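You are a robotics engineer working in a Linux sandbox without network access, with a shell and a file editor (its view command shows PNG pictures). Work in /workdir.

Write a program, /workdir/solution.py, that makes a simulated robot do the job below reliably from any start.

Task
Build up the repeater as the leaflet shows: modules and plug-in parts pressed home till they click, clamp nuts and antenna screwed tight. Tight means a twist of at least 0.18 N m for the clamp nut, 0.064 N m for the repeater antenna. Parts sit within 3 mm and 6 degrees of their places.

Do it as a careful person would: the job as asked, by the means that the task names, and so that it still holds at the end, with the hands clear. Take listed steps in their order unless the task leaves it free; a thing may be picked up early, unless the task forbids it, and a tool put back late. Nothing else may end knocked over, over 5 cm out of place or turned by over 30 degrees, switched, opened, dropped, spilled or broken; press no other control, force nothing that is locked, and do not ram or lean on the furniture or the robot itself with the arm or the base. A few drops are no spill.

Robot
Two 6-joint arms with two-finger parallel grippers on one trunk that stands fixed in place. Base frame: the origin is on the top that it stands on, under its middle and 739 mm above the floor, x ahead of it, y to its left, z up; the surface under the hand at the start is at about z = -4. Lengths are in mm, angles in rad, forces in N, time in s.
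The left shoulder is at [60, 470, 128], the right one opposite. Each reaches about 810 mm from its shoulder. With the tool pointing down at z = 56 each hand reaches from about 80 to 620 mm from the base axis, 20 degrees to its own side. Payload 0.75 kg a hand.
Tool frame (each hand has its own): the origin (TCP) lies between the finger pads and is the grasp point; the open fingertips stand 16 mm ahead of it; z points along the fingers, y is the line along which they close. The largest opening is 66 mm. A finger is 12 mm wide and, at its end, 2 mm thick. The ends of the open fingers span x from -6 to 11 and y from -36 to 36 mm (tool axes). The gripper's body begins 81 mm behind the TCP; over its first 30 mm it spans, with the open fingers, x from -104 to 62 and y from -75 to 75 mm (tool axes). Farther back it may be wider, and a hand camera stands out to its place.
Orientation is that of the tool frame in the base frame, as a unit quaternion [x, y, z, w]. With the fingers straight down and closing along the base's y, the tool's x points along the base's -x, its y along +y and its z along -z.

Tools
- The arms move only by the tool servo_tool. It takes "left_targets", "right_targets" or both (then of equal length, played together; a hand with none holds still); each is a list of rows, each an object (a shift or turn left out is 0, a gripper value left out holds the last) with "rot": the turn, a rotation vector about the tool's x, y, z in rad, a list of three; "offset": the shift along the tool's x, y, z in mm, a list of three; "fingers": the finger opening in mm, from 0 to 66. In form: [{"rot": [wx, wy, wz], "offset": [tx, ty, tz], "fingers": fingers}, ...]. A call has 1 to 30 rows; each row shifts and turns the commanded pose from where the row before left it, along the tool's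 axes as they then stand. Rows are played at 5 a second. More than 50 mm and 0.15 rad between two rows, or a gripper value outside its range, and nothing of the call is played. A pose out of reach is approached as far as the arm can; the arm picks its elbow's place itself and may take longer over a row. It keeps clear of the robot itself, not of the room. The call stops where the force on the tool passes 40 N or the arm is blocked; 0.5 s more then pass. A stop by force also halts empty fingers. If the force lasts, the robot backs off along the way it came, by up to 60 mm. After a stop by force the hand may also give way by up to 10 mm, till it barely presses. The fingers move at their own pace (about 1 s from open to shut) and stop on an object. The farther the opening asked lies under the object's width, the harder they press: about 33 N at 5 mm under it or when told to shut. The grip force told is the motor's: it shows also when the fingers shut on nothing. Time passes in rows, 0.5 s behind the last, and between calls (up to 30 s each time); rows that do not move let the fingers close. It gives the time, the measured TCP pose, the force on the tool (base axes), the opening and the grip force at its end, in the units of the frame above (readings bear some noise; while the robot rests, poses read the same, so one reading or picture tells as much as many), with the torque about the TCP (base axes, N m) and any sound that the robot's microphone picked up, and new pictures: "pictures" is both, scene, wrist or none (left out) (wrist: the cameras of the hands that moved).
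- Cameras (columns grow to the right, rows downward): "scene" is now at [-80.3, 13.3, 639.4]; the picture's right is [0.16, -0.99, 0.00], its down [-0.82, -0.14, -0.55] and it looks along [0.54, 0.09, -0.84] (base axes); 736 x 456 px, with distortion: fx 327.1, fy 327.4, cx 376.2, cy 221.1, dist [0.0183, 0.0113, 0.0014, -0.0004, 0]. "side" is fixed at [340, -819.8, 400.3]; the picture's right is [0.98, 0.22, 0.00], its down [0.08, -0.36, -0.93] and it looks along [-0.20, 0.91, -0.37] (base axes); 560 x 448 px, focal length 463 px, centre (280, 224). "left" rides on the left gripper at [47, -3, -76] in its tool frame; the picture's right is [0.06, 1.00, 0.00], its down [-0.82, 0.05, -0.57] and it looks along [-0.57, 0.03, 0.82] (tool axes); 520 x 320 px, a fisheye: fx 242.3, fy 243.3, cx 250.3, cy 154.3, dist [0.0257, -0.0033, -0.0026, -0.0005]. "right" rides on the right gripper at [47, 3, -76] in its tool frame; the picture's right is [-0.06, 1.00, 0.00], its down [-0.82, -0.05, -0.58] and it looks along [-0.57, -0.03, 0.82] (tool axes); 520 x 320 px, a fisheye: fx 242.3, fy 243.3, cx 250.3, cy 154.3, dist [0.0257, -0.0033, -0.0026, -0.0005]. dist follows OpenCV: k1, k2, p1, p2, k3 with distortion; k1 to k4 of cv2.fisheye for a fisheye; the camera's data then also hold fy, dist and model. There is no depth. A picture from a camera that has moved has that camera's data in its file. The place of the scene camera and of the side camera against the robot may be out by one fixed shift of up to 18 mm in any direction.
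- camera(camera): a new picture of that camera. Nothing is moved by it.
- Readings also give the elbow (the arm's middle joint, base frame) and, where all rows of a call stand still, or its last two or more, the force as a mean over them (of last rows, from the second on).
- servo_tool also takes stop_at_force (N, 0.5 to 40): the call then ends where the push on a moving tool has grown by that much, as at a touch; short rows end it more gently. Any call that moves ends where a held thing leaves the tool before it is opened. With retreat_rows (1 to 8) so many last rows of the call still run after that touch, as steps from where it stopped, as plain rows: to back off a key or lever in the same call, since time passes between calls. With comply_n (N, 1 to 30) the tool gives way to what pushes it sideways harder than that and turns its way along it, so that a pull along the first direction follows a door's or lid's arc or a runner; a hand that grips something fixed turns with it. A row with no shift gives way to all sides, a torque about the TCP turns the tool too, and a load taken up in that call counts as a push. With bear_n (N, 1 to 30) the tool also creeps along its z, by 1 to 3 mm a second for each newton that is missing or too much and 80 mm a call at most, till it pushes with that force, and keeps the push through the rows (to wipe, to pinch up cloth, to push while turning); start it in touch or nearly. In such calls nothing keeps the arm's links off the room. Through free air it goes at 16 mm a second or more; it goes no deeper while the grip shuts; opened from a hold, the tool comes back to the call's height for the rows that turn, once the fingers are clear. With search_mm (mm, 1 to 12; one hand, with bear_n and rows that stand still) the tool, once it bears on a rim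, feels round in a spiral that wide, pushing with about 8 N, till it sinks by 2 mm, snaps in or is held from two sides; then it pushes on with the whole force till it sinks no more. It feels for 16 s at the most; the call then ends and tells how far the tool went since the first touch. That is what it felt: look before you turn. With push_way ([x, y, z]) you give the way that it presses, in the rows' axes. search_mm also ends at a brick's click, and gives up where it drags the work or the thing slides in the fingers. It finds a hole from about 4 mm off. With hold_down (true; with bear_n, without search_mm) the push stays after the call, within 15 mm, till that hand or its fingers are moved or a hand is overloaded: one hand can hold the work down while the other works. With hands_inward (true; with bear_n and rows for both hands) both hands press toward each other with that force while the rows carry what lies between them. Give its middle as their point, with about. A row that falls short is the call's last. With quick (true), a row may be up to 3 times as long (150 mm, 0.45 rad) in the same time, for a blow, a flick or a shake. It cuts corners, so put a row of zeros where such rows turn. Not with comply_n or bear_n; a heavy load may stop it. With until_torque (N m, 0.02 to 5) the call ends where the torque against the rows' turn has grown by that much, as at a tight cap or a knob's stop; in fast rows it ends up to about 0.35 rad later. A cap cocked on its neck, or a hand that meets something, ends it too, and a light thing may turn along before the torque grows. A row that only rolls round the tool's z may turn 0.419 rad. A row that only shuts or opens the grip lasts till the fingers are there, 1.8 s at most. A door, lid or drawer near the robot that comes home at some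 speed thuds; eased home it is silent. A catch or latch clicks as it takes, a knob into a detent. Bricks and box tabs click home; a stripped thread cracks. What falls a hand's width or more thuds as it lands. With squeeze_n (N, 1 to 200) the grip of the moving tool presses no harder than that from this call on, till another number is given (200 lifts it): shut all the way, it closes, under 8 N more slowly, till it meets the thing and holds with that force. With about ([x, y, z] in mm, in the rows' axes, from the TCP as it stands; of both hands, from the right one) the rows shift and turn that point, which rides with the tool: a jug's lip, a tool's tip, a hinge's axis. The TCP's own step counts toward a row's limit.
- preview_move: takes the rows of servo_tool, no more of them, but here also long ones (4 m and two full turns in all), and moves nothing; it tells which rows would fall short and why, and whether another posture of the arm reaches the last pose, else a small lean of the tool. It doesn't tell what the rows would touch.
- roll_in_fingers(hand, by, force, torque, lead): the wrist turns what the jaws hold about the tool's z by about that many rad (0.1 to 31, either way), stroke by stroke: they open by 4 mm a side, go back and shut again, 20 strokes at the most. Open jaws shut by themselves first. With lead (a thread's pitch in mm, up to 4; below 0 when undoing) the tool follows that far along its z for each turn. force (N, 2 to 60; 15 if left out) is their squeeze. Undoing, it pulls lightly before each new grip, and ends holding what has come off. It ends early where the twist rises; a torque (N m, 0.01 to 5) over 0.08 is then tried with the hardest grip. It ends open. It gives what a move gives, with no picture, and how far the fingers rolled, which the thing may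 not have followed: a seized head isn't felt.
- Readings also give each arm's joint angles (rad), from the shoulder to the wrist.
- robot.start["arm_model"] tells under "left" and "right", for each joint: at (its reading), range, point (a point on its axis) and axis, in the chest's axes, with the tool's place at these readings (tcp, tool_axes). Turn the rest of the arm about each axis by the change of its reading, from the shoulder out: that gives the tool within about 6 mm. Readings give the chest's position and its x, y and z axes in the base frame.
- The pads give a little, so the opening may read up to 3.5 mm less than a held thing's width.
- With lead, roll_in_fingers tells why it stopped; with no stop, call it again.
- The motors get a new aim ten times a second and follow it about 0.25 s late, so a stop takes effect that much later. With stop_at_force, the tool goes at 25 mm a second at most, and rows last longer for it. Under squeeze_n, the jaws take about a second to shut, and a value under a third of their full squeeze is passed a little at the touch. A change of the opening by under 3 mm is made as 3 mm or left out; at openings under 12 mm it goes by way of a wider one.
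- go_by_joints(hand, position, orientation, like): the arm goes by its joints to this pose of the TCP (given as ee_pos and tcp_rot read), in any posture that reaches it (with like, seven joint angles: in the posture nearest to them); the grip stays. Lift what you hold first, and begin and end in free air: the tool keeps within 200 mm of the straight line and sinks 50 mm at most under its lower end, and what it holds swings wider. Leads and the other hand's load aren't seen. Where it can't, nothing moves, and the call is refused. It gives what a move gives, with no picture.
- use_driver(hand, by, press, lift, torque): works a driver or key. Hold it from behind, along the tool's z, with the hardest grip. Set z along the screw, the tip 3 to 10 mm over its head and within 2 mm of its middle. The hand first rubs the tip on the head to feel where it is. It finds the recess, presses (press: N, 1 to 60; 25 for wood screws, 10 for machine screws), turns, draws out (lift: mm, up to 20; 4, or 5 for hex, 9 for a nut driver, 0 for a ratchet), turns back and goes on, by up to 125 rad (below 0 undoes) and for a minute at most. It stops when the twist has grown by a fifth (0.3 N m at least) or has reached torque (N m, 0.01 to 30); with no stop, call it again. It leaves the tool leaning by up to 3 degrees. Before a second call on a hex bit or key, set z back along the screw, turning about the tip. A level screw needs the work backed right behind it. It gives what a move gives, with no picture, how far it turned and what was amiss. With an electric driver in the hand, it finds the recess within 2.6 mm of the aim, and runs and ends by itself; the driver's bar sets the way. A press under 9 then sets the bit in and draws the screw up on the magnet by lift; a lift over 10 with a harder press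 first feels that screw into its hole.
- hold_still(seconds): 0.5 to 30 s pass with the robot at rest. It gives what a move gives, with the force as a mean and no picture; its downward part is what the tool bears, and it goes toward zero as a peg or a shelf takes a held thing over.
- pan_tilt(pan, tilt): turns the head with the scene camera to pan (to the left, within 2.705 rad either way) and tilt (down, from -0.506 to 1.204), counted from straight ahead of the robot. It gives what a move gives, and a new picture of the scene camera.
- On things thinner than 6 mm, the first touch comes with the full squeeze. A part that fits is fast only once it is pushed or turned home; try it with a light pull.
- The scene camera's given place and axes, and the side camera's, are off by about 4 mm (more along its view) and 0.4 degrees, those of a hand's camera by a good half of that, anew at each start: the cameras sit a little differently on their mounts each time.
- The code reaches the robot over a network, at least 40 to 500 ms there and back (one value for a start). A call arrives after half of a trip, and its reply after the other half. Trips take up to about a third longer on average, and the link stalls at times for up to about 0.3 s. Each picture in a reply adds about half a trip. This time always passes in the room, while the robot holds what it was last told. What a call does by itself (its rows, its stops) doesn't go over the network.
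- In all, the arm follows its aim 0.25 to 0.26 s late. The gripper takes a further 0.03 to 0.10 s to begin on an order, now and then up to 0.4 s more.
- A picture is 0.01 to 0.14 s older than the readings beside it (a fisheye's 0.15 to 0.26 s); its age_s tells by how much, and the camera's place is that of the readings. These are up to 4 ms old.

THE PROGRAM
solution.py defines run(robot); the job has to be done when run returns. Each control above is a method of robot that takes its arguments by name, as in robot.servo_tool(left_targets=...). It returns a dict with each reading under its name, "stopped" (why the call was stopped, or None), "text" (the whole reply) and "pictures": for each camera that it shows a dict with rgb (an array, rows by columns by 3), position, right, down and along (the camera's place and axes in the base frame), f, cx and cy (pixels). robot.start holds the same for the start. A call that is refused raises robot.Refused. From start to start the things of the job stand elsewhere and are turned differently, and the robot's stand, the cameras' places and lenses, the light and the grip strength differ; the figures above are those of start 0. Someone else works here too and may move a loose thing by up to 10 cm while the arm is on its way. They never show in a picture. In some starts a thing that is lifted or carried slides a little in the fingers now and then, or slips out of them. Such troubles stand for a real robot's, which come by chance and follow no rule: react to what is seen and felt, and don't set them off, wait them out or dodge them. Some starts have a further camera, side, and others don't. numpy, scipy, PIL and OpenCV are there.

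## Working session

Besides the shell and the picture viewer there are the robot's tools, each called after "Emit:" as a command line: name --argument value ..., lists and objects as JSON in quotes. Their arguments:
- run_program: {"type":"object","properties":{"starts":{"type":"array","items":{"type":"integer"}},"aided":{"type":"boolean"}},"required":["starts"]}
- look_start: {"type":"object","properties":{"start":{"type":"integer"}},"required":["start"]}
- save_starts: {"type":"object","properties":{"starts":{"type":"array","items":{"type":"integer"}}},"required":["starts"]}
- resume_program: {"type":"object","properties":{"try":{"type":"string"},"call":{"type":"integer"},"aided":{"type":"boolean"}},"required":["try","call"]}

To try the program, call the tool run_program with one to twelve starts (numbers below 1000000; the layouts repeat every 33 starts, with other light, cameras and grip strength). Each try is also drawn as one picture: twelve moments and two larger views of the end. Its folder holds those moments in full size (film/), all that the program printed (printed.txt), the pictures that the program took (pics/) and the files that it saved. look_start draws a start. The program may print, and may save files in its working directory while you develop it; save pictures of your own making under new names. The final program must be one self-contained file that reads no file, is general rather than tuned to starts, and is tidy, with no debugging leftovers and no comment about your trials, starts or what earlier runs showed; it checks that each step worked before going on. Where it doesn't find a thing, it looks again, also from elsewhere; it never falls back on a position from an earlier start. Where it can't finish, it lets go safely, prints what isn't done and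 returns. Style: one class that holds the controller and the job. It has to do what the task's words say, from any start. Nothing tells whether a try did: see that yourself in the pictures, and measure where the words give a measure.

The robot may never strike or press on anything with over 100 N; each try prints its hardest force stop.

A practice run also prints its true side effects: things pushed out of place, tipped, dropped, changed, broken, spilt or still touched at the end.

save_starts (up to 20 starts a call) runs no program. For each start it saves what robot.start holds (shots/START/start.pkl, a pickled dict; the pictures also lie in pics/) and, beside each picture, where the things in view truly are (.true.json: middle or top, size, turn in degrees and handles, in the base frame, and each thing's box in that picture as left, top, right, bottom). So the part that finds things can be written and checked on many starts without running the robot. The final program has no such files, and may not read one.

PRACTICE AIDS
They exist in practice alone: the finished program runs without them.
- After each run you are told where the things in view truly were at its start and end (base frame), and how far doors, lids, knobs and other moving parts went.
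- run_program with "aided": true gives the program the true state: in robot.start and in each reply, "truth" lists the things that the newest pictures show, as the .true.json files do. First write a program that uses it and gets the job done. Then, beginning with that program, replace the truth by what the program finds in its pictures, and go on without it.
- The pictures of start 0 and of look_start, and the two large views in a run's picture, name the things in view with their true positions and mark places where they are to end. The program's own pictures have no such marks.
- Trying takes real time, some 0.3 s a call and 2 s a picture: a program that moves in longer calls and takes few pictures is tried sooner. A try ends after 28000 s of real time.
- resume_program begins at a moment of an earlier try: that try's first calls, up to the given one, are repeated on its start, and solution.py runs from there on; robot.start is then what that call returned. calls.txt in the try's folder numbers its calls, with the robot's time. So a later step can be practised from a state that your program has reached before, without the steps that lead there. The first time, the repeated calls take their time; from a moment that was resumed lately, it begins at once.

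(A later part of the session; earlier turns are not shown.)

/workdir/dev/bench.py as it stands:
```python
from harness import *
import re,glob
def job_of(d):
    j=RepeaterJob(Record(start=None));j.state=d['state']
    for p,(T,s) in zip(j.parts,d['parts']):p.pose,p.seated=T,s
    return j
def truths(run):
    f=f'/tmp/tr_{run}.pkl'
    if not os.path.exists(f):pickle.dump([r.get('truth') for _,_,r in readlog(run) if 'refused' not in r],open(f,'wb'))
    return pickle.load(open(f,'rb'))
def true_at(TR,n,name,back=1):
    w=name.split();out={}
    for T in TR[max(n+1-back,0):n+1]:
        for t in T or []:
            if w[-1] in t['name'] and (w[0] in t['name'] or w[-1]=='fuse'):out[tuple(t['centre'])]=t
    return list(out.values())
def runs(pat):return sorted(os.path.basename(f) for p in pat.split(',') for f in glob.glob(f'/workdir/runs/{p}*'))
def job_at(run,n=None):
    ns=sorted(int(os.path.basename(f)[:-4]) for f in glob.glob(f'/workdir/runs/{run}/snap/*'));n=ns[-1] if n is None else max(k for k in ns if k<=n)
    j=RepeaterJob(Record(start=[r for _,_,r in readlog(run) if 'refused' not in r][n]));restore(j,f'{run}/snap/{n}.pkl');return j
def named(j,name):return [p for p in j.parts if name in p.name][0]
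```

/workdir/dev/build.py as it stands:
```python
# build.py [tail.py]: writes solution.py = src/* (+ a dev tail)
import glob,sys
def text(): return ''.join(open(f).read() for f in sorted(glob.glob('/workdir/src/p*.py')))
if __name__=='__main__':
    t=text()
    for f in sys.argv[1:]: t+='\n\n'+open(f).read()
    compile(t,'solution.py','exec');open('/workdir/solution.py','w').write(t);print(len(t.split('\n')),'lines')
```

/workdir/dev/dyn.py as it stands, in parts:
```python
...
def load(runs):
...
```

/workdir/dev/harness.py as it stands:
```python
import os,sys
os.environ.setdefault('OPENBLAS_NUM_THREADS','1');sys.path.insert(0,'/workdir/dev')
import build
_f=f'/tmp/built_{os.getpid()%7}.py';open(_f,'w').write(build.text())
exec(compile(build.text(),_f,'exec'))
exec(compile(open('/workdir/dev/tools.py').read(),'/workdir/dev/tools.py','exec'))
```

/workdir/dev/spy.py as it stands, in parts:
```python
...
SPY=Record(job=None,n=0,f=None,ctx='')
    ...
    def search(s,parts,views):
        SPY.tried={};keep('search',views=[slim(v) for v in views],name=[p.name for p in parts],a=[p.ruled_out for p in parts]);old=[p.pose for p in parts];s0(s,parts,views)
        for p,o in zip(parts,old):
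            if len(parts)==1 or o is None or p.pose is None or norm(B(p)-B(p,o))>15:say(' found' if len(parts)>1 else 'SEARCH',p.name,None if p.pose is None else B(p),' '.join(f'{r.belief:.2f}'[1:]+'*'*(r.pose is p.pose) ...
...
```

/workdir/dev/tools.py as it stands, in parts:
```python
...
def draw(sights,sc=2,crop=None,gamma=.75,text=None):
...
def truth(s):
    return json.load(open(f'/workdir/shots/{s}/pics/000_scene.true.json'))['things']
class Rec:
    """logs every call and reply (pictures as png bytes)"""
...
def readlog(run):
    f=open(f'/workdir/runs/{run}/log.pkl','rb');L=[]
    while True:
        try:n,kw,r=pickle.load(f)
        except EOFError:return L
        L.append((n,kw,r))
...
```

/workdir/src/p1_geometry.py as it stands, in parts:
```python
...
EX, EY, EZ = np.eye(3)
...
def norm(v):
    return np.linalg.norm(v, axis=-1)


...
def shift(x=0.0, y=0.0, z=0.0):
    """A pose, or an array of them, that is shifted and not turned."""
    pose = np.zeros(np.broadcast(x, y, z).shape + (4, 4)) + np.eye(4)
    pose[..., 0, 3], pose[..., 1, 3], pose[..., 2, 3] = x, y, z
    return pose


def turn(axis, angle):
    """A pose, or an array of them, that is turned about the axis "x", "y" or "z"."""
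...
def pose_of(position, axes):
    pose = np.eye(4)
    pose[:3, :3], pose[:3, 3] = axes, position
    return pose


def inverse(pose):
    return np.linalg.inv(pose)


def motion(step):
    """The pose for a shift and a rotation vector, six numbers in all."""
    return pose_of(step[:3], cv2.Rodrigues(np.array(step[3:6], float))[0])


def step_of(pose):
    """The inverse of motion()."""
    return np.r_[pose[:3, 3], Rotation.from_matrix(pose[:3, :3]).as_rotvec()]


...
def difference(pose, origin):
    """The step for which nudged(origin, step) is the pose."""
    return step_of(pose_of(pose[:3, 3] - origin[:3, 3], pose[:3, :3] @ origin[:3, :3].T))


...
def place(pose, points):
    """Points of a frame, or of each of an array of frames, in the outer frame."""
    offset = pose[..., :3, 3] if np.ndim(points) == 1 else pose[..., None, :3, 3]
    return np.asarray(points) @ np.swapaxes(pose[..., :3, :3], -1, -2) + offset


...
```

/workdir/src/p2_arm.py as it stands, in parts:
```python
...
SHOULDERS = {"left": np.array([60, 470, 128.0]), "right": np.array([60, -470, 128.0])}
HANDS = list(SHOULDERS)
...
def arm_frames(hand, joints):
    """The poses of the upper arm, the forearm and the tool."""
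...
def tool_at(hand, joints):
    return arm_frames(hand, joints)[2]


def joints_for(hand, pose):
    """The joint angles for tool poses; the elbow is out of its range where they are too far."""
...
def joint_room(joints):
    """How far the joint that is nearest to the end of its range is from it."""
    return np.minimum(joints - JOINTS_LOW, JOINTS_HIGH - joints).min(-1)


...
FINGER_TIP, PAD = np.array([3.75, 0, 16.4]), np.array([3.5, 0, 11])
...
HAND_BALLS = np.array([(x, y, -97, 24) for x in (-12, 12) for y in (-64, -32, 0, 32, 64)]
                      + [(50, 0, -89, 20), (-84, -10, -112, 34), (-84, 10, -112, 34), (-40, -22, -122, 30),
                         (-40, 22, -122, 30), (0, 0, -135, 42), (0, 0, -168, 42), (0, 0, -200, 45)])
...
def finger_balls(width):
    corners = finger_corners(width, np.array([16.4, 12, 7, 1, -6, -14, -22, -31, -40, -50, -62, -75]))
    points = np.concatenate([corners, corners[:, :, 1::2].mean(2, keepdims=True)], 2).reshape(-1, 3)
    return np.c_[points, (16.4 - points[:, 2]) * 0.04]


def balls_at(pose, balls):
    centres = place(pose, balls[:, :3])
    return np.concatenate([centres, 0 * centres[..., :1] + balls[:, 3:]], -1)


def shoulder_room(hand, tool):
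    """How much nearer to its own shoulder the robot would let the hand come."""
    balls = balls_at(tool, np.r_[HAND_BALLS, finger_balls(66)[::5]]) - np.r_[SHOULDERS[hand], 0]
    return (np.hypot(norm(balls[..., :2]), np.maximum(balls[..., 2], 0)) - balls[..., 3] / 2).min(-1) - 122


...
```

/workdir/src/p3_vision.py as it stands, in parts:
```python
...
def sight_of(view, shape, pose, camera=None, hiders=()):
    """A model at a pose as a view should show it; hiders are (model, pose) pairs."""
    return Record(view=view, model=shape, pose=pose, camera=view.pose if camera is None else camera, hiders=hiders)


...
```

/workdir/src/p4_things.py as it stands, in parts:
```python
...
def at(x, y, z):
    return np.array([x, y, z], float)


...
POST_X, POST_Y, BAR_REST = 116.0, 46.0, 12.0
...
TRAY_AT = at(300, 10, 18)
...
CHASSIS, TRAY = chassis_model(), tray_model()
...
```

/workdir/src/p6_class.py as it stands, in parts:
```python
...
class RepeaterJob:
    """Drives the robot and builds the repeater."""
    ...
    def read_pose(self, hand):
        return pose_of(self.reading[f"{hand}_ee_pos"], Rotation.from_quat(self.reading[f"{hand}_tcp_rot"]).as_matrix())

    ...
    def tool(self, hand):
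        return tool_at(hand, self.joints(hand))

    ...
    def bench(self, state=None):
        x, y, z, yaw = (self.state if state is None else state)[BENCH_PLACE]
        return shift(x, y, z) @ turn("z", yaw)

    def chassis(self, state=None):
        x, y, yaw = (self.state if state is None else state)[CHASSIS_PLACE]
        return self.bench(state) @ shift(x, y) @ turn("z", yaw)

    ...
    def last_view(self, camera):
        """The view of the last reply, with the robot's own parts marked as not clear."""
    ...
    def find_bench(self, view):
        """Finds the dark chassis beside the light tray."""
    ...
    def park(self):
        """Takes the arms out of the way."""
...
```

View /workdir/start0/pics/000_scene.png

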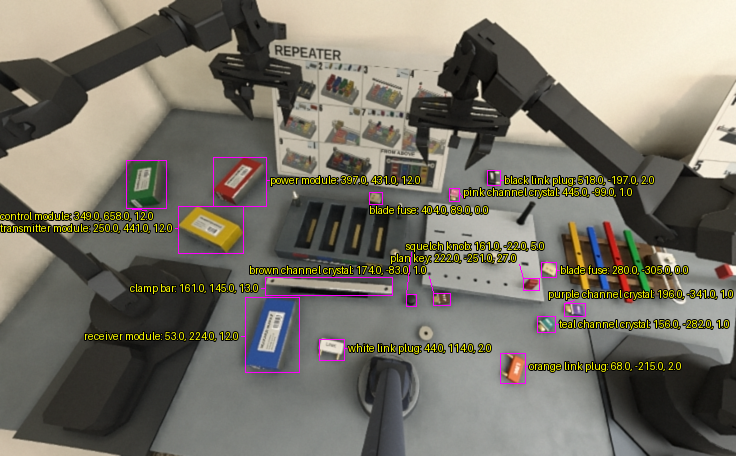

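```bash
cd /workdir/dev && cat > t25.py <<'E'
from bench import *
for run in runs('020'):
    j=job_at(run)
    for nm in('left clamp','right clamp','antenna'):
        p=named(j,nm);hold=shift(z=max(p.top - 24, 3.5) + FINGER_TIP[2]) @ turn("y", np.pi);seat=j.chassis()@p.seat
        h=max(HANDS, key=lambda hand: joints_for(hand, seat @ hold)[2])
        print(run,nm,h,seat[:3,3].round(),[joints_for(h,shift(z=z)@seat@hold)[2].round(2) for z in(0,6,20,54)])
E
python t25.py
cat > t26.py <<'E'
from harness import *
for s in range(40):
    T={t['name']:t for t in truth(s)}
    c=[t for n,t in T.items() if 'chassis' in n or 'frame' in n or 'rack' in n]
    if s==0:print(list(T))
    print(s,[(t['centre'],t.get('turn')) for t in c])
E
python t26.py | head -5
```

```text
020_start100 left clamp left [368. 317.  82.] [np.float64(1.96), np.float64(1.95), np.float64(1.92), np.float64(1.84)]
020_start100 right clamp left [385.  86.  82.] [np.float64(1.19), np.float64(1.18), np.float64(1.14), np.float64(1.04)]
020_start100 antenna left [289.  77.  50.] [np.float64(1.42), np.float64(1.4), np.float64(1.37), np.float64(1.27)]
020_start136 left clamp left [410. 200.  76.] [np.float64(1.55), np.float64(1.54), np.float64(1.51), np.float64(1.43)]
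020_start136 right clamp right [432. -31.  76.] [np.float64(0.48), np.float64(0.44), np.float64(0.24), np.float64(0.2)]
020_start136 antenna right [337. -42.  45.] [np.float64(1.1), np.float64(1.08), np.float64(1.04), np.float64(0.92)]
020_start137 left clamp left [391. 165.  77.] [np.float64(1.51), np.float64(1.49), np.float64(1.47), np.float64(1.38)]
020_start137 right clamp right [404. -66.  77.] [np.float64(1.01), np.float64(1.0), np.float64(0.96), np.float64(0.84)]
020_start137 antenna right [308. -73.  45.] [np.float64(1.36), np.float64(1.35), np.float64(1.31), np.float64(1.21)]
020_start139 left clamp left [398. 182.  76.] [np.float64(1.54), np.float64(1.53), np.float64(1.5), np.float64(1.42)]
020_start139 right clamp right [407. -50.  76.] [np.float64(0.89), np.float64(0.87), np.float64(0.82), np.float64(0.68)]
020_start139 antenna right [311. -55.  44.] [np.float64(1.26), np.float64(1.25), np.float64(1.21), np.float64(1.11)]
020_start140 left clamp left [376. 247.  79.] [np.float64(1.79), np.float64(1.78), np.float64(1.75), np.float64(1.68)]
020_start140 right clamp left [394.  16.  79.] [np.float64(0.67), np.float64(0.65), np.float64(0.58), np.float64(0.2)]
020_start140 antenna left [298.   7.  48.] [np.float64(1.01), np.float64(0.99), np.float64(0.95), np.float64(0.81)]
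020_start142 left clamp left [420. 165.  75.] [np.float64(1.39), np.float64(1.38), np.float64(1.35), np.float64(1.27)]
020_start142 right clamp right [418. -67.  75.] [np.float64(0.94), np.float64(0.93), np.float64(0.88), np.float64(0.76)]
020_start142 antenna right [322. -68.  43.] [np.float64(1.29), np.float64(1.28), np.float64(1.24), np.float64(1.14)]
020_start157 left clamp left [438. 177.  74.] [np.float64(1.36), np.float64(1.35), np.float64(1.32), np.float64(1.23)]
020_start157 right clamp right [413. -54.  74.] [np.float64(0.89), np.float64(0.87), np.float64(0.82), np.float64(0.68)]
020_start157 antenna right [317. -45.  42.] [np.float64(1.19), np.float64(1.18), np.float64(1.14), np.float64(1.03)]
020_start160 left clamp left [382. 201.  81.] [np.float64(1.65), np.float64(1.64), np.float64(1.61), np.float64(1.53)]
020_start160 right clamp right [385. -31.  81.] [np.float64(0.86), np.float64(0.84), np.float64(0.79), np.float64(0.63)]
020_start160 antenna right [289. -34.  49.] [np.float64(1.2), np.float64(1.19), np.float64(1.15), np.float64(1.04)]
['clamp bar', 'power module', 'receiver module', 'control module', 'transmitter module', 'orange link plug', 'white link plug', 'black link plug', 'purple channel crystal', 'teal channel crystal', 'pink channel crystal', 'brown channel crystal', 'blade fuse', 'plan key', 'squelch knob']
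0 []
1 []
2 []
3 []
```

```bash
cd /workdir/dev && cat > t26.py <<'E'
from harness import *
for s in range(40):
    st=pickle.load(open(f'/workdir/shots/{s}/start.pkl','rb'))
    j=RepeaterJob(Record(start=st));v=j.last_view('scene');ok=j.find_bench(v)
    p=place(j.chassis(),at(POST_X,POST_Y,82));d=[norm((p-SHOULDERS[h])[:2]).round() for h in HANDS]
    T={t['name']:t for t in truth(s)};k=T.get('plan key');e=np.array(k['centre'])-place(j.bench(),TRAY_AT+(90,-80,13)) if k else np.zeros(3)
    print(s,ok,p.round(),d,min(d),e.round(), min(norm((p+e-SHOULDERS[h])[:2]).round() for h in HANDS) if norm(e)<40 else '')
E
python t26.py 2>&1 | sed 's/np.float64//g'; python - <<'E'
import json
print(json.load(open('/workdir/shots/4/pics/000_scene.true.json')).keys())
E
```

```text
0 True [332.  32.  77.] [(515.0), (571.0)] 515.0 [ 2. -8.  1.] 523.0
1 True [387.  95.  72.] [(498.0), (653.0)] 498.0 [-11.  -4.   1.] 493.0
2 True [331. -55.  76.] [(591.0), (495.0)] 495.0 [ 3. -8.  3.] 490.0
3 True [436. -64.  75.] [(653.0), (553.0)] 553.0 [-7.  1. -2.] 549.0
4 True [428. -37.  72.] [(626.0), (569.0)] 569.0 [ 0. -5.  1.] 565.0
5 True [400. -62.  76.] [(632.0), (531.0)] 531.0 [ 3. -7.  1.] 527.0
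6 True [368. -71.  78.] [(622.0), (504.0)] 504.0 [-6. -3.  3.] 498.0
7 True [416. -44.  74.] [(625.0), (555.0)] 555.0 [-4. -4.  2.] 549.0
8 True [389.   8.  73.] [(567.0), (581.0)] 567.0 [4. 2. 4.] 568.0
9 True [413. -95.  75.] [(666.0), (515.0)] 515.0 [1. 7. 0.] 521.0
10 True [425. -55.  75.] [(640.0), (552.0)] 552.0 [-4. -9.  1.] 543.0
11 True [411. -84.  75.] [(656.0), (521.0)] 521.0 [5. 8. 3.] 531.0
12 True [388. -82.  74.] [(643.0), (508.0)] 508.0 [ 2. -0.  4.] 510.0
13 True [429. -67.  75.] [(652.0), (546.0)] 546.0 [-3. -6.  0.] 540.0
14 True [387. -15.  73.] [(585.0), (561.0)] 561.0 [ 5. -2.  3.] 562.0
15 True [406. -77.  78.] [(647.0), (523.0)] 523.0 [-8. -1.  3.] 517.0
16 True [355. -70.  75.] [(616.0), (497.0)] 497.0 [-5. -0.  4.] 494.0
17 True [390. -54.  73.] [(619.0), (531.0)] 531.0 [-10.   7.   3.] 530.0
18 True [379. -29.  74.] [(592.0), (544.0)] 544.0 [7. 3. 1.] 551.0
19 True [364.  39.  72.] [(528.0), (593.0)] 528.0 [5. 6. 1.] 526.0
20 True [430. -36.  76.] [(627.0), (570.0)] 570.0 [-2.  1.  2.] 569.0
21 True [ 404. -109.   75.] [(673.0), (499.0)] 499.0 [1. 1. 5.] 500.0
22 True [ 423. -103.   76.] [(678.0), (516.0)] 516.0 [-5. -6.  1.] 509.0
23 True [390. -30.  72.] [(599.0), (550.0)] 550.0 [-1. -3.  3.] 547.0
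24 True [423.  79.  78.] [(534.0), (658.0)] 534.0 [-11.  -5.   1.] 530.0
25 True [417. -57.  78.] [(636.0), (546.0)] 546.0 [-6.  3.  3.] 545.0
26 True [382.  27.  75.] [(548.0), (592.0)] 548.0 [-2. -3.  4.] 549.0
27 True [388. -97.  76.] [(655.0), (497.0)] 497.0 [ 1. -4.  5.] 495.0
28 True [380. -28.  73.] [(592.0), (546.0)] 546.0 [ 5. -4.  3.] 546.0
29 True [372.   5.  75.] [(560.0), (569.0)] 560.0 [-5. -7.  7.] 560.0
30 False [  7. 393.  77.] [(94.0), (864.0)] 94.0 [ 261. -394.   -4.] 
31 True [355.  37.  71.] [(524.0), (586.0)] 524.0 [ 2. 12.  2.] 515.0
32 True [435. -71.  75.] [(658.0), (547.0)] 547.0 [-4.  0.  5.] 545.0
33 True [326.  24.  72.] [(519.0), (561.0)] 519.0 [8. 0. 2.] 523.0
34 True [377.  98.  74.] [(489.0), (650.0)] 489.0 [-1. -7.  7.] 494.0
35 True [324. -60.  75.] [(592.0), (488.0)] 488.0 [ 9. -3.  5.] 490.0
36 True [441. -62.  76.] [(654.0), (559.0)] 559.0 [-11.  -2.   4.] 550.0
37 True [427. -43.  74.] [(630.0), (563.0)] 563.0 [-2.  2.  2.] 564.0
38 True [406. -64.  76.] [(637.0), (533.0)] 533.0 [-1. -6.  4.] 528.0
39 True [355. -72.  72.] [(617.0), (495.0)] 495.0 [ 8. -2. -0.] 498.0
dict_keys(['time_s', 'things'])
```

```bash
cd /workdir/dev && cat > t27.py <<'E'
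from bench import *
L=[x for x in readlog('020_start100') if 'refused' not in x[2]]
j=job_at('020_start100',152)
for n in (152,153,154,155,156,157,162,163,164,170,178,179,180,185):
    nm,kw,r=L[n];j.reading=r;q=joints_for('left',j.read_pose('left'));T=j.read_pose('left')
    print(n,nm,len(kw.get('left_targets',[])),q,np.array(r['left_joint angles']),T[:3,3],T[:3,2],shoulder_room('left',T).round(1),shoulder_room('left',j.tool('left')).round(1))
print(L[155][2]['text'][:900])
E
python t27.py; grep -h "out of reach, appr" ../runs/0*/dbg.txt | sed 's/.*row [0-9]*: //;s/;.*//' | sort | uniq -c; grep -c "out of reach, appr" ../runs/0*/dbg.txt | grep -v ':0'; ls ../runs/018_start136; cat x3.py
```

```text
152 servo_tool 23 [ 0.05 -0.19  2.24 -0.04  1.58  0.06] [-0.05 -0.19  0.    2.24  0.04  1.58 -0.06] [233.8 471.8 118.4] [-0.47 -0.06 -0.88] 47.8 62.6
153 servo_tool 24 [ 1.1  -0.16  2.49 -0.54  1.53  2.09] [-1.1  -0.16  0.    2.49  0.54  1.53 -2.09] [204.7 527.6  98. ] [ 0.21 -0.73 -0.65] -3.7 -3.4
154 servo_tool 23 [-0.4  -0.68  2.48 -0.25  1.39  0.18] [ 0.4  -0.68  0.    2.48  0.25  1.39 -0.18] [171.  369.9 136.4] [-0.13 -0.21 -0.97] 3.8 6.7
155 servo_tool 23 [-0.85 -0.38  2.54  0.29  1.44 -1.56] [ 0.85 -0.37  0.    2.54 -0.29  1.44  1.56] [175.5 425.5  88.9] [-0.06  0.51 -0.86] -24.0 -15.1
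156 go_by_joints 0 [-0.85 -0.38  2.54  0.29  1.44 -1.56] [ 0.85 -0.37  0.    2.54 -0.29  1.44  1.56] [175.2 425.5  89.2] [-0.06  0.51 -0.86] -24.3 -15.1
157 servo_tool 2 [-0.85 -0.38  2.54  0.29  1.44 -1.56] [ 0.85 -0.37  0.    2.54 -0.29  1.44  1.56] [175.2 425.5  89.2] [-0.06  0.51 -0.86] -24.3 -15.1
162 servo_tool 22 [ 0.49 -0.26  2.47 -0.21  1.53  0.91] [-0.48 -0.26  0.    2.47  0.21  1.53 -0.92] [177.7 484.5  92.9] [-0.39 -0.44 -0.8 ] -15.4 -9.8
163 servo_tool 22 [ 0.48 -0.27  2.47 -0.21  1.53  0.9 ] [-0.48 -0.27  0.    2.47  0.21  1.53 -0.9 ] [177.6 484.3  93.7] [-0.39 -0.44 -0.81] -15.1 -9.3
164 go_by_joints 0 [ 0.48 -0.27  2.47 -0.21  1.53  0.9 ] [-0.48 -0.27  0.    2.47  0.21  1.53 -0.9 ] [177.6 484.1  93.8] [-0.39 -0.44 -0.81] -15.1 -9.3
170 servo_tool 22 [ 0.5  -0.27  2.47 -0.2   1.52  0.93] [-0.5  -0.27  0.    2.47  0.2   1.52 -0.93] [176.6 489.   91.8] [-0.38 -0.43 -0.82] -17.3 -11.1
178 servo_tool 22 [ 0.29 -0.25  2.43 -0.09  1.56  0.57] [-0.29 -0.25  0.    2.43  0.09  1.55 -0.56] [177.8 486.1  96.6] [-0.51 -0.25 -0.82] -14.6 -5.3
179 servo_tool 21 [-0.63 -0.77  2.64  0.24  1.32 -1.37] [ 0.63 -0.77  0.    2.64 -0.24  1.32  1.37] [177.1 440.3 100.9] [ 0.1   0.21 -0.97] -41.7 -38.9
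180 servo_tool 2 [-0.63 -0.77  2.64  0.24  1.32 -1.37] [ 0.63 -0.77  0.    2.64 -0.24  1.32  1.37] [177.1 440.3 100.9] [ 0.1   0.21 -0.97] -41.7 -38.9
185 servo_tool 22 [ 0.48 -0.27  2.43 -0.23  1.6   0.84] [-0.48 -0.27  0.    2.43  0.23  1.6  -0.84] [181.3 481.  108.1] [-0.4  -0.47 -0.79] -9.0 -3.6
time_s: 504.9
left_ee_pos: [175.5, 425.5, 88.9]
left_tcp_rot: [-0.285, 0.921, 0.26, 0.046]
left_contact_force: [-2.1, -6.7, 12.2]
left_wrist_torque: [-0.06, 0.19, 0.23]
left_grip_width: 66.1
left_grasp_force: 0.0
left_joint angles: [0.848, -0.374, 0.0, 2.541, -0.293, 1.438, 1.557]
left_elbow: [24.0, 511.2, 429.0]
left hand out of reach, approached as far as the arm can: row 19 (row 19: the arm would meet the robot's body; short by 3.0 mm and 0.052 rad)
right_ee_pos: [208.4, -466.1, 334.8]
right_tcp_rot: [0.023, 0.981, 0.011, 0.193]
right_contact_force: [1.7, -2.6, 4.5]
right_wrist_torque: [0.05, 0.17, 0.07]
right_grip_width: 66.1
right_grasp_force: 0.1
right_joint angles: [0.014, -0.853, 0.0, 1.902, 0.009, 1.705, 0.061]
right_elbow: [-126.9, -473.0, 370.1]
left joints allow a turn about the tool's z of: [0.698, 0.0]
chest position: [-0.0, 0.2, 128.0]
chest axes: [[1.0, 0.0, 0.0], [0.0, 1
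     19 the arm would meet the robot's body
../runs/017_start100/dbg.txt:9
../runs/020_start100/dbg.txt:9
../runs/020_start136/dbg.txt:1
calls.txt
dbg.txt
film
film.png
log.pkl
ov
pics
prev.pkl
printed.txt
snap
solution.py
spy.pkl
RESUME=None
def previews(j,count):
    rng=np.random.default_rng(int(os.getcwd().split('start')[-1]));out=[]
    for hand in HANDS:
        n=0
        while n<count:
            r,a=rng.uniform(90,340),rng.uniform(-2.2,2.2);p=SHOULDERS[hand]*(1,1,0)+(r*np.cos(a),r*np.sin(a),rng.choice([25,25,60,120,220]))
            if n%4==3:p=at(rng.uniform(-20,220),rng.uniform(-220,220),rng.choice([25,60,120,220]))
            T=shift(*p)@turn('z',rng.uniform(0,6.3))@turn('y',np.pi+rng.uniform(-1.1,1.1));q=joints_for(hand,T)
            if joint_room(q)<-.1 or j.room_at(hand,q,OPEN,[(STAND,np.eye(4)),(TABLE,np.eye(4))])<0:continue
            n+=1;last=j.aims[hand];rows=[];path=np.linspace(joints_for(hand,last),q,13)[1:]
            for g in path:
                P=tool_at(hand,g);s=step_of(inverse(last)@P);rows.append({'offset':s[:3].tolist(),'rot':s[3:].tolist()});last=P
            try:t=j.robot.r.preview_move(**{hand+'_targets':rows})['text']
            except j.robot.Refused as e:t='REFUSED '+str(e)
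            out.append((hand,path,t))
    pickle.dump(out,open('prev.pkl','wb'))
def run(robot):
    robot=Rec(robot);j=SPY.job=RepeaterJob(robot)
    j.find_mounts();j.search(j.parts,j.survey())
    for p in j.parts:
        say('BEGIN',p.name)
        try:j.locate(p)
        except RuntimeError as e:print(p.name,e);continue
        if p.kind=='knob':
            for a in (0,2.1,4.2):
                try:j.look_at(HANDS,place(p.pose,p.middle),115,at(np.cos(a),np.sin(a),.9),without=p);say('KNOBVIEW')
                except RuntimeError as e:print(e)
    snapshot(j);j.park();previews(j,40)
```

```bash
cd /workdir/dev && cat > t28.py <<'E'
from harness import *
s=30
st=pickle.load(open(f'/workdir/shots/{s}/start.pkl','rb'))
j=RepeaterJob(Record(start=st));v=j.last_view('scene');ok=j.find_bench(v)
cv2.imwrite('/workdir/v/a.png',draw([sight_of(v,CHASSIS,j.chassis()),sight_of(v,TRAY,j.bench())],1))
print(st['head pan, tilt'])
E
python t28.py
```

```text
[0.038, 0.962]
```

View /workdir/v/a.png

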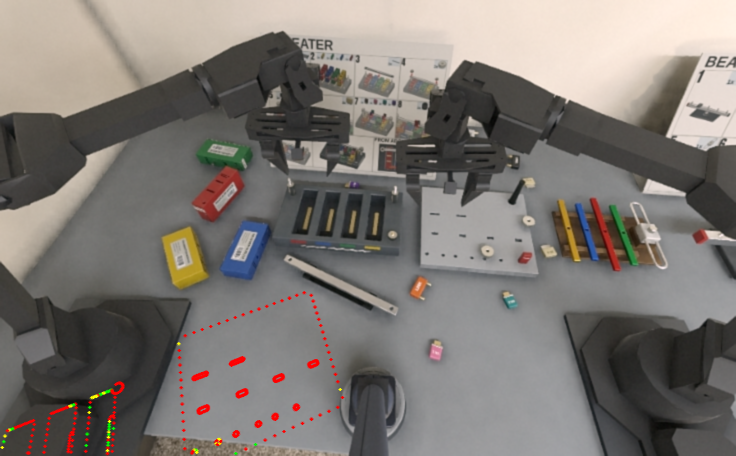

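```bash
cd /workdir && cat src/p*.py > /tmp/now.py && diff <(head -n $(wc -l < /tmp/now.py) runs/020_start100/solution.py) /tmp/now.py | head -40; grep -n "shoulder_room" runs/020_start100/solution.py
```

```text
193:def shoulder_room(hand, tool):
1081:                     & (shoulder_room(hand, tool) > -2))
1473:                some = some[shoulder_room(hand, tool_at(hand, joints[:, some])).min(0) > 2]
```

```bash
cd /workdir/dev && cat > t27.py <<'E'
from bench import *
L=[x for x in readlog('020_start100') if 'refused' not in x[2]]
j=job_at('020_start100',152);print(j.state[:6])
for n in (153,154,155,162):
    j.reading=L[n-1][2];T=j.read_pose('left');out=[]
    for row in L[n][1]['left_targets']:
        T=T@motion(np.r_[row.get('offset',[0,0,0]),row.get('rot',[0,0,0])]);out.append(shoulder_room('left',tool_at('left',joints_for('left',T)+j.state[:6])))
    print(n,L[n][1].get('pictures'),np.round(out),T[:3,3])
E
python t27.py
```

```text
[-0.03  0.   -0.    0.05 -0.08 -0.04]
153 wrist [59. 53. 49. 45. 41. 37. 33. 30. 26. 23. 20. 18. 15. 13. 11.  9.  7.  6.  5.  2. -1. -3. -3. -3.] [199.3  537.88  89.18]
154 none [-1.  4.  7.  9. 12. 15. 18. 22. 25. 29. 29. 28. 27. 27. 26. 26. 27. 27. 28. 29. 30. 31. 33.] [189.16 359.81 157.73]
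155 wrist [  8.  10.  10.   5.   4.   3.   3.   3.   2.  -1.  -4.  -6.  -8. -10. -12. -14. -17. -19. -21. -23. -24. -24. -24.] [181.04 439.36  82.72]
162 none [6. 7. 9. 9. 8. 7. 6. 6. 5. 5. 5. 5. 5. 5. 5. 6. 7. 7. 8. 9. 8. 7.] [180.35 463.25 109.79]
```

```bash
cd /workdir/dev && cat > t27.py <<'E'
from bench import *
L=[x for x in readlog('020_start100') if 'refused' not in x[2]]
j=job_at('020_start100',152);print(j.aims['left'][:3,3])
for n,(nm,kw,r) in enumerate(L):
    j.reading=r
    if nm=='go_by_joints' and kw['hand']=='left':T=pose_of(kw['position'],Rotation.from_quat(kw['orientation']).as_matrix())
    out=[]
    for row in kw.get('left_targets',[]):
        T=T@motion(np.r_[row.get('offset',[0,0,0]),row.get('rot',[0,0,0])]);out.append(shoulder_room('left',T))
    if n>147 or (n>10 and n%15==0):print(n,nm[:5],len(out),np.round(min(out+[99])),T[:3,3].round(),(difference(j.read_pose('left'),T)*U).round(1),round(r['time_s']-L[n-1][2]['time_s'],1),'OOR'*('out of reach' in r['text']))
E
python t27.py
```

```text
[328.81 187.47 134.72]
15 servo 16 99 [372. 202. 226.] [  0.   -2.  -10.6   1.    1.3   0.3] 4.1 
30 servo 2 99 [440. 536.  89.] [-2.9 -1.1 -8.  -0.5  1.1 -0.2] 1.3 
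45 servo 8 74.0 [320. 301.  73.] [-0.5 -0.1  0.   0.2  0.1 -0. ] 2.8 
60 servo 20 3.0 [156. 295.  93.] [-0.4 -0.4 -0.7  0.5  0.2 -0.5] 4.9 
75 servo 4 99 [419. 574. 108.] [-2.7  0.7 -3.1 -0.1  0.4 -0.3] 1.9 
90 servo 6 99 [316. 238. 104.] [-1.4 -0.7 -1.5  0.1  0.   0.2] 2.0 
105 servo 3 14.0 [151. 647.  67.] [-1.7 -3.2 -0.1 -0.3 -0.2  0.4] 1.7 
120 servo 2 99 [441. 560.  54.] [ -3.2  -2.3 -11.   -0.6   1.6   0. ] 2.0 
135 servo 16 99 [410. 321. 166.] [-3.9  1.5 -6.6  0.4  0.8  0.2] 4.3 
148 servo 4 99 [326. 193.  94.] [ 0.7 -3.9  4.8 -0.7 -0.8 -0.2] 1.6 
149 servo 4 99 [325. 195.  87.] [ 1.8 -5.3  6.8 -1.1 -1.  -0.2] 1.7 
150 servo 6 99 [324. 196.  80.] [ 1.8 -5.6 10.8 -1.4 -1.2 -0.2] 2.1 
151 servo 4 99 [330. 189. 135.] [ -3.   -0.2 -15.    1.3   1.5  -0.1] 1.7 
152 servo 23 50.0 [236. 474. 124.] [-1.7 -2.5 -5.4 -0.   0.5  0.4] 5.5 
153 servo 24 1.0 [202. 541.  94.] [  3.  -13.    3.7  -3.6   3.1   2.6] 6.5 
154 servo 23 1.0 [176. 370. 142.] [-4.6 -0.4 -5.7  0.3  1.2  0. ] 6.5 
155 servo 23 -23.0 [187. 439.  88.] [-11.2 -14.    0.6  -8.3   9.1  -6.6] 4.7 OOR
156 go_by 0 99 [177. 424.  91.] [-1.9  1.4 -1.5  0.5  0.5  0. ] 1.3 
157 servo 2 -22.0 [177. 424.  91.] [-1.9  1.4 -1.5  0.5  0.5  0. ] 1.3 
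158 servo 2 -22.0 [177. 424.  91.] [-1.9  1.4 -1.5  0.5  0.5  0. ] 1.2 
159 servo 9 -21.0 [176. 400. 136.] [-2.4  3.1 -3.7  0.9  0.7  0.4] 2.7 
160 servo 23 -13.0 [224. 456. 118.] [-3.9  1.  -2.6  0.3  0.5 -0. ] 5.6 
161 servo 27 -1.0 [199. 540.  93.] [ 9.3 -2.8  5.1 -1.7  0.8  3.3] 7.1 
162 servo 22 -19.0 [167. 467. 102.] [ 10.9  17.   -9.2 -37.7 -11.9 -12.1] 4.6 OOR
163 servo 22 -23.0 [181. 429.  90.] [ -3.6  55.3   3.7 -70.3  25.5 -57.9] 1.0 OOR
164 go_by 0 99 [179. 485.  95.] [-1.7 -0.9 -1.6 -0.1  0.5 -0. ] 1.3 
165 servo 2 -14.0 [179. 485.  95.] [-1.7 -0.9 -1.6 -0.1  0.5 -0. ] 1.3 
166 servo 2 -14.0 [179. 485.  95.] [-1.7 -0.9 -1.6 -0.1  0.5 -0. ] 1.3 
167 servo 8 -11.0 [197. 504. 138.] [-2.  -2.5 -3.  -0.1  0.6 -0.3] 2.4 
168 servo 13 10.0 [237. 485. 123.] [-4.5 -0.9 -1.9 -0.4  0.7 -0.1] 3.5 
169 servo 25 -2.0 [201. 539.  93.] [ 5.8 -8.4  5.5 -2.9  2.8  3.4] 6.6 
170 servo 22 -19.0 [166. 471. 100.] [ 10.2  17.6  -7.9 -40.5 -11.  -14.1] 4.5 OOR
171 servo 21 -23.0 [183. 434.  87.] [ -7.2  53.8   6.5 -68.4  27.7 -57.7] 1.3 OOR
172 go_by 0 99 [178. 489.  95.] [-1.8 -0.8 -1.6 -0.2  0.6 -0. ] 1.3 
173 servo 2 -15.0 [178. 489.  95.] [-1.8 -0.8 -1.6 -0.2  0.6 -0. ] 1.3 
174 servo 2 -15.0 [178. 489.  95.] [-1.8 -0.8 -1.6 -0.2  0.6 -0. ] 1.2 
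175 servo 9 -13.0 [195. 506. 139.] [-2.4 -2.4 -2.5 -0.2  0.7 -0.2] 2.7 
176 servo 13 8.0 [237. 485. 122.] [-4.4 -0.4 -2.4 -0.2  1.  -0. ] 3.5 
177 servo 25 -2.0 [201. 539.  93.] [ 6.5 -7.8  6.  -2.9  2.5  3. ] 6.7 
178 servo 22 -14.0 [180. 477. 105.] [ -2.2   9.3  -8.  -25.   -2.8  -6.4] 5.1 OOR
179 servo 21 -22.0 [183. 433.  88.] [ -6.2   7.   12.7 -24.5  -2.8  -6. ] 5.1 
180 servo 2 -30.0 [181. 433.  83.] [ -3.7   7.5  17.8 -21.1  -2.3  -5.4] 2.8 OOR
181 servo 2 -30.0 [181. 433.  83.] [ -3.7   7.5  17.8 -21.1  -2.3  -5.4] 1.2 
182 servo 8 -24.0 [176. 405. 125.] [ -7.8  26.8  20.  -20.7  -2.   -5.4] 2.5 
183 servo 21 -17.0 [225. 447. 102.] [ -5.8   9.8  13.  -20.9  -2.2  -5.3] 5.1 
184 servo 29 -24.0 [192. 530. 111.] [ 12.1  17.1 -16.5 -19.   -4.3  -5.6] 7.5 
185 servo 22 -18.0 [174. 458.  94.] [  7.4  23.   14.2 -42.9 -14.5 -13.9] 5.2 OOR
186 servo 21 -24.0 [195. 415.  73.] [-13.8  65.5  34.6 -92.8  26.7 -55.8] 1.2 OOR
187 go_by 0 99 [183. 482. 110.] [-1.7 -0.8 -1.7 -0.1  0.6  0.1] 1.2 
188 servo 2 -7.0 [183. 482. 110.] [-1.7 -0.8 -1.7 -0.1  0.6 -0. ] 1.3 
189 servo 2 -7.0 [183. 482. 110.] [-1.7 -0.8 -1.7 -0.1  0.6 -0. ] 1.3 
190 servo 9 -5.0 [201. 501. 151.] [-2.5 -2.2 -3.6 -0.3  0.6  0.1] 2.7 
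191 servo 18 18.0 [194. 465. 335.] [-0.7 -0.3 -4.4 -0.   1.   0.2] 4.5 
```

```bash
cd /workdir/dev && cat > x5.py <<'E'
RESUME=None
def run(robot):
    robot=Rec(robot);j=SPY.job=RepeaterJob(robot);j.park()
    rng=np.random.default_rng(int(os.getcwd().split('start')[-1]));out=[]
    for hand in HANDS:
        n=0
        while n<120:
            r,a=rng.uniform(60,150),rng.uniform(-1.9,1.9);d=at(np.cos(a),np.sin(a),0);p=SHOULDERS[hand]*(1,1,0)+r*d+rng.choice([25,60,100,140,200])*EZ
            T=shift(*p)@turn('z',rng.uniform(0,6.3))@turn('y',np.pi+rng.uniform(-1.1,1.1))@turn('x',rng.uniform(-.4,.4))
            Ts=shift(*np.outer(np.linspace(150,0,22),d).T)@T;q=joints_for(hand,Ts)
            ok=np.minimum.accumulate((joint_room(q)>-.1)&(abs(q-q[0]).max(1)<1.2))
            if ok.sum()<8 or shoulder_room(hand,Ts[0])<30 or shoulder_room(hand,Ts[ok][-1])>0:continue
            n+=1;last=j.aims[hand];rows=[];path=np.r_[np.linspace(joints_for(hand,last),q[0],9)[1:-1],q[ok]]
            for g in path:
                P=tool_at(hand,g);s=step_of(inverse(last)@P);rows.append({'offset':s[:3].tolist(),'rot':s[3:].tolist()});last=P
            try:t=j.robot.r.preview_move(**{hand+'_targets':rows})['text']
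            except j.robot.Refused as e:t='REFUSED '+str(e)
            out.append((hand,path,t))
    pickle.dump(out,open('prev.pkl','wb'))
E
cd .. && python dev/build.py dev/spy.py dev/x5.py
```

```text
2050 lines
```

Emit:
run_program --starts '[1,2,3]'

```text
start 1: the program ran to its end; ended at 33 s after 244 calls; force stops 0; side effects: none; picture: runs/021_start1/film.png
truly, at the start (base frame, mm): clamp bar middle [186.0, 216.0, 8.0], turned -72.0 degrees; power module middle [382.0, 532.0, 7.0], turned -4.0 degrees; receiver module middle [100.0, 240.0, 7.0], turned -174.0 degrees; control module middle [142.0, 660.0, 7.0], turned 168.0 degrees; transmitter module middle [209.0, 478.0, 7.0], turned -170.0 degrees; orange link plug middle [95.0, -58.0, -3.0], turned 165.0 degrees; white link plug middle [366.0, -244.0, -3.0], turned -155.0 degrees; black link plug middle [429.0, -244.0, -3.0], turned -148.0 degrees; purple channel crystal middle [199.0, 34.0, -4.0], turned 49.0 degrees; teal channel crystal middle [531.0, -47.0, -4.0], turned -37.0 degrees; pink channel crystal middle [449.0, 66.0, -4.0], turned 61.0 degrees; brown channel crystal middle [47.0, 93.0, -4.0], turned -49.0 degrees; blade fuse middle [478.0, -64.0, -5.0], turned 118.0 degrees; blade fuse middle [202.0, -55.0, -5.0], turned -26.0 degrees; plan key middle [284.0, -192.0, 22.0], turned -85.0 degrees; squelch knob middle [528.0, -105.0, 0.0], turned -96.0 degrees
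truly, at the end (base frame, mm): clamp bar middle [186.0, 216.0, 8.0], turned -72.0 degrees; power module middle [382.0, 532.0, 7.0], turned -4.0 degrees; receiver module middle [100.0, 240.0, 7.0], turned -174.0 degrees; control module middle [142.0, 660.0, 7.0], turned 168.0 degrees; transmitter module middle [209.0, 478.0, 7.0], turned -170.0 degrees; orange link plug middle [95.0, -58.0, -3.0], turned 165.0 degrees; white link plug middle [366.0, -244.0, -3.0], turned -155.0 degrees; black link plug middle [429.0, -244.0, -3.0], turned -148.0 degrees; purple channel crystal middle [199.0, 34.0, -4.0], turned 49.0 degrees; teal channel crystal middle [531.0, -47.0, -4.0], turned -37.0 degrees; pink channel crystal middle [449.0, 66.0, -4.0], turned 61.0 degrees; brown channel crystal middle [47.0, 93.0, -4.0], turned -49.0 degrees; blade fuse middle [478.0, -64.0, -5.0], turned 118.0 degrees; blade fuse middle [202.0, -55.0, -5.0], turned -26.0 degrees; plan key middle [284.0, -192.0, 22.0], turned -85.0 degrees; squelch knob middle [528.0, -105.0, 0.0], turned -96.0 degrees

start 2: the program ran to its end; ended at 115 s after 245 calls; force stops 0; side effects: none; picture: runs/021_start2/film.png
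truly, at the start (base frame, mm): clamp bar middle [138.0, 65.0, 14.0], turned -69.0 degrees; power module middle [460.0, 347.0, 13.0], turned 83.0 degrees; receiver module middle [277.0, 296.0, 13.0], turned 93.0 degrees; control module middle [430.0, 463.0, 13.0], turned -112.0 degrees; transmitter module middle [90.0, 288.0, 13.0], turned -71.0 degrees; orange link plug middle [58.0, -295.0, 3.0], turned -95.0 degrees; white link plug middle [564.0, -263.0, 3.0], turned -170.0 degrees; black link plug middle [299.0, -399.0, 3.0], turned 11.0 degrees; purple channel crystal middle [392.0, -54.0, 3.0], turned -9.0 degrees; teal channel crystal middle [110.0, -98.0, 3.0], turned -150.0 degrees; pink channel crystal middle [471.0, -353.0, 3.0], turned 29.0 degrees; brown channel crystal middle [26.0, -169.0, 3.0], turned -37.0 degrees; blade fuse middle [112.0, -249.0, 2.0], turned -135.0 degrees; blade fuse middle [454.0, -263.0, 2.0], turned -178.0 degrees; plan key middle [222.0, -339.0, 28.0], turned -89.0 degrees; squelch knob middle [478.0, -198.0, 6.0], turned -59.0 degrees
truly, at the end (base frame, mm): clamp bar middle [138.0, 65.0, 14.0], turned -69.0 degrees; power module middle [460.0, 347.0, 13.0], turned 83.0 degrees; receiver module middle [277.0, 296.0, 13.0], turned 93.0 degrees; control module middle [430.0, 463.0, 13.0], turned -112.0 degrees; transmitter module middle [90.0, 288.0, 13.0], turned -71.0 degrees; orange link plug middle [58.0, -295.0, 3.0], turned -95.0 degrees; white link plug middle [564.0, -263.0, 3.0], turned -170.0 degrees; black link plug middle [299.0, -399.0, 3.0], turned 11.0 degrees; purple channel crystal middle [392.0, -54.0, 3.0], turned -9.0 degrees; teal channel crystal middle [110.0, -98.0, 3.0], turned -150.0 degrees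; pink channel crystal middle [471.0, -353.0, 3.0], turned 29.0 degrees; brown channel crystal middle [26.0, -169.0, 3.0], turned -37.0 degrees; blade fuse middle [112.0, -249.0, 2.0], turned -135.0 degrees; blade fuse middle [454.0, -263.0, 2.0], turned -178.0 degrees; plan key middle [222.0, -339.0, 28.0], turned -89.0 degrees; squelch knob middle [478.0, -198.0, 6.0], turned -59.0 degrees

start 3: the program ran to its end; ended at 37 s after 245 calls; force stops 0; side effects: none; picture: runs/021_start3/film.png
truly, at the start (base frame, mm): clamp bar middle [198.0, 48.0, 8.0], turned -99.0 degrees; power module middle [450.0, 425.0, 7.0], turned 76.0 degrees; receiver module middle [242.0, 276.0, 7.0], turned -147.0 degrees; control module middle [264.0, 432.0, 7.0], turned -109.0 degrees; transmitter module middle [425.0, 286.0, 7.0], turned -59.0 degrees; orange link plug middle [321.0, -224.0, 14.0], turned -87.0 degrees; white link plug middle [185.0, -259.0, -3.0], turned 29.0 degrees; black link plug middle [192.0, -139.0, -3.0], turned -176.0 degrees; purple channel crystal middle [631.0, -196.0, -3.0], turned -91.0 degrees; teal channel crystal middle [251.0, -247.0, -3.0], turned 151.0 degrees; pink channel crystal middle [283.0, -388.0, -3.0], turned 138.0 degrees; brown channel crystal middle [550.0, -189.0, -3.0], turned 159.0 degrees; blade fuse middle [252.0, -317.0, -4.0], turned 91.0 degrees; blade fuse middle [500.0, -52.0, -4.0], turned 175.0 degrees; plan key middle [328.0, -343.0, 22.0], turned -87.0 degrees; squelch knob middle [463.0, -384.0, 0.0], turned -60.0 degrees
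truly, at the end (base frame, mm): clamp bar middle [198.0, 48.0, 8.0], turned -99.0 degrees; power module middle [450.0, 425.0, 7.0], turned 76.0 degrees; receiver module middle [242.0, 276.0, 7.0], turned -147.0 degrees; control module middle [264.0, 432.0, 7.0], turned -109.0 degrees; transmitter module middle [425.0, 286.0, 7.0], turned -59.0 degrees; orange link plug middle [321.0, -224.0, 14.0], turned -87.0 degrees; white link plug middle [185.0, -259.0, -3.0], turned 29.0 degrees; black link plug middle [192.0, -139.0, -3.0], turned -176.0 degrees; purple channel crystal middle [631.0, -196.0, -3.0], turned -91.0 degrees; teal channel crystal middle [251.0, -247.0, -3.0], turned 151.0 degrees; pink channel crystal middle [283.0, -388.0, -3.0], turned 138.0 degrees; brown channel crystal middle [550.0, -189.0, -3.0], turned 159.0 degrees; blade fuse middle [252.0, -317.0, -4.0], turned 91.0 degrees; blade fuse middle [500.0, -52.0, -4.0], turned 175.0 degrees; plan key middle [328.0, -343.0, 22.0], turned -87.0 degrees; squelch knob middle [463.0, -384.0, 0.0], turned -60.0 degrees
```

```bash
cd /workdir/dev && cat > t29.py <<'E'
from bench import *
from scipy.optimize import least_squares
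import collections
B=[];C=collections.Counter()
for run in runs('021,018'):
    for hand,path,t in pickle.load(open(f'/workdir/runs/{run}/prev.pkl','rb')):
        C[re.sub(r'[-\d.]+','',t)[:110]]+=1
        m=re.search(r"row (\d+): the arm would meet the robot's body",t)
        if m:
            k=int(m[1])-1;T=tool_at(hand,path[k])
            if norm((T[:3,3]-SHOULDERS[hand])[:2])<330 and k>0:B.append((hand,path[k-1],path[k],run[:3]))
for k,v in C.most_common(4):print(v,k)
print(len(B));pickle.dump(B,open('/tmp/B.pkl','wb'))
r=np.array([[shoulder_room(h,tool_at(h,q)) for q in(a,b)] for h,a,b,n in B if n=='021'])
print(np.percentile(r,[0,5,25,50,75,95,100],axis=0))
E
python t29.py
```

```text
992 every row is in reach
34 left hand would fall short: row  (row : the arm would meet the robot's body; short by  mm and  rad; no clear p
29 right hand would fall short: row  (row : the arm would meet the robot's body; short by  mm and  rad; no clear 
28 left hand would fall short: row ,  (row : the arm would meet the robot's body; short by  mm and  rad; no clear
443
[[-81.93 -89.02]
 [-60.41 -66.67]
 [-33.7  -40.19]
 [-16.18 -22.76]
 [ -7.1  -13.59]
 [  2.18  -4.83]
 [127.3  134.41]]
```

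```bash
cd /workdir/dev && cat > t30.py <<'E'
from bench import *
from scipy.optimize import least_squares
B=[b for b in pickle.load(open('/tmp/B.pkl','rb')) if b[3]=='021']
B=[b for b in B if norm((tool_at(b[0],b[1])-tool_at(b[0],b[2]))[:3,3])<8]
q=np.array([(a+b)/2 for h,a,b,n in B]);up,fo,T=arm_frames('left',q);print(len(q))
r0=shoulder_room('left',T);print(np.percentile(r0,[0,5,25,50,75,95,99,100]))
def room(p,T):
    b=balls_at(T,np.r_[HAND_BALLS,finger_balls(66)[::5]])-np.r_[SHOULDERS['left'],0]
    return (np.hypot(norm(b[...,:2]),np.maximum(b[...,2]-p[0],0))-b[...,3]*p[1]).min(-1)-p[2]
def room2(p,T):
    pts=np.array([(0,0,z) for z in np.linspace(p[3],-200,20)]);b=place(T,pts)-SHOULDERS['left']
    return np.hypot(norm(b[...,:2]),np.maximum(b[...,2]-p[0],0)).min(-1)-p[2]
for f,p in((room,[0,.5,100]),(room,[-50,1,90]),(room2,[0,0,140,0])):
    s=least_squares(lambda p:f(p,T),p,loss='soft_l1',f_scale=4);print(s.x,np.percentile(s.fun,[0,5,25,50,75,95,99,100]))
k=np.argsort(-r0)[:12]
for i in k:print(r0[i].round(),q[i],(T[i,:3,3]-SHOULDERS['left']).round(),T[i,2,:3])
E
python t30.py
```

```text
406
[-85.5  -63.33 -37.1  -19.52 -10.49  -1.82   3.22   6.63]
[-86.76   0.65 117.93] [-32.35 -22.47  -6.87   0.26   5.97  16.07  44.47  53.14]
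[-86.76   0.65 117.93] [-32.35 -22.47  -6.87   0.26   5.97  16.07  44.47  53.14]
[ -92.04 1544.28  178.8   -57.08] [-37.75 -23.04  -8.21  -0.06   8.07  21.63  42.12  48.67]
7.0 [-0.03  0.08  2.53  0.57  1.22  0.11] [ 136.   98. -103.] [ 0.69  0.2  -0.7 ]
6.0 [ 0.79 -0.03  2.51 -0.36  1.15  2.52] [ 153.   64. -103.] [-0.52 -0.1  -0.85]
4.0 [-0.77 -0.03  2.38  0.19  1.43  0.39] [132. -76. -68.] [ 0.6  -0.1  -0.79]
3.0 [0.76 0.05 2.35 0.16 1.5  0.07] [ 80. 121. -68.] [ 0.7   0.06 -0.72]
3.0 [ 0.68 -0.05  2.45 -0.38  1.38 -0.35] [155.  31. -68.] [ 0.65 -0.04 -0.76]
3.0 [-0.27  0.32  2.43  0.56  1.42 -2.74] [ 145.   69. -103.] [-0.88  0.15 -0.45]
2.0 [-0.22 -0.18  2.45 -0.45  1.54 -0.06] [ 103. -112.  -28.] [ 0.64 -0.3  -0.71]
1.0 [ 0.88 -0.23  2.71 -0.95  0.34 -1.82] [ 207.  163. -103.] [ 0.5   0.06 -0.86]
1.0 [ 1.94  0.16  2.52 -0.6   1.29  2.97] [  57.  154. -103.] [-0.79  0.12 -0.6 ]
1.0 [-1.93 -0.45  2.49  0.2   1.39  0.24] [ -11. -142.  -28.] [ 0.32  0.11 -0.94]
0.0 [-2.26  0.16  2.46  0.56  1.51  0.22] [   9. -156.  -68.] [ 0.88  0.08 -0.47]
0.0 [-0.75 -0.16  2.57  0.05  1.1  -0.68] [ 109.  -90. -103.] [ 0.26  0.25 -0.93]
```

```bash
cd /workdir/dev && cat >> t30.py <<'E'
from scipy.optimize import minimize
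print()
b=balls_at(T,np.r_[HAND_BALLS,finger_balls(66)[::5]])-np.r_[SHOULDERS['left'],0]
def f1(p):return (np.hypot(norm(b[...,:2]),np.maximum(b[...,2]-p[0],0)*p[2])-b[...,3]*p[1]).min(-1)
def f2(p):
    u=place(inverse(up),(b[...,:3]+SHOULDERS['left']));d=np.hypot(norm(u[...,:2]),np.minimum(u[...,2],0))
    return np.minimum(np.hypot(norm(b[...,:2]),np.maximum(b[...,2]-p[0],0))-b[...,3]*p[1],d+p[2]-b[...,3]*p[1]).min(-1)
def f3(p):
    return np.minimum(np.hypot(np.maximum(norm(b[...,:2])-p[3],0),np.maximum(b[...,2]-p[0],0))+p[3]-b[...,3]*p[1],np.hypot(norm(b[...,:2]),np.maximum(b[...,2]-p[4],0))+p[2]-b[...,3]*p[1]).min(-1)
for f,p in((f1,[-20,.5,1]),(f2,[-90,.8,50]),(f3,[-70,.8,50,80,20])):
    s=minimize(lambda p:np.percentile(f(p),98)-f(p).mean(),p,method='Nelder-Mead');print(s.x,s.fun,np.percentile(f(s.x),[0,5,25,50,75,95,99,100]))
E
python t30.py | tail -3
```

```text
[-58.75   0.63   0.79] 20.403117949744512 [ 61.01  73.59  94.3  107.75 115.41 122.23 125.51 129.97]
[-92.48   0.81  53.12] 16.61366093111893 [ 83.76  95.01 109.31 117.41 123.56 130.6  135.28 139.62]
[-73.09   0.66  53.8   70.13  26.58] 18.34348258500593 [ 72.77  97.74 111.74 118.72 124.89 133.77 140.01 147.08]
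```

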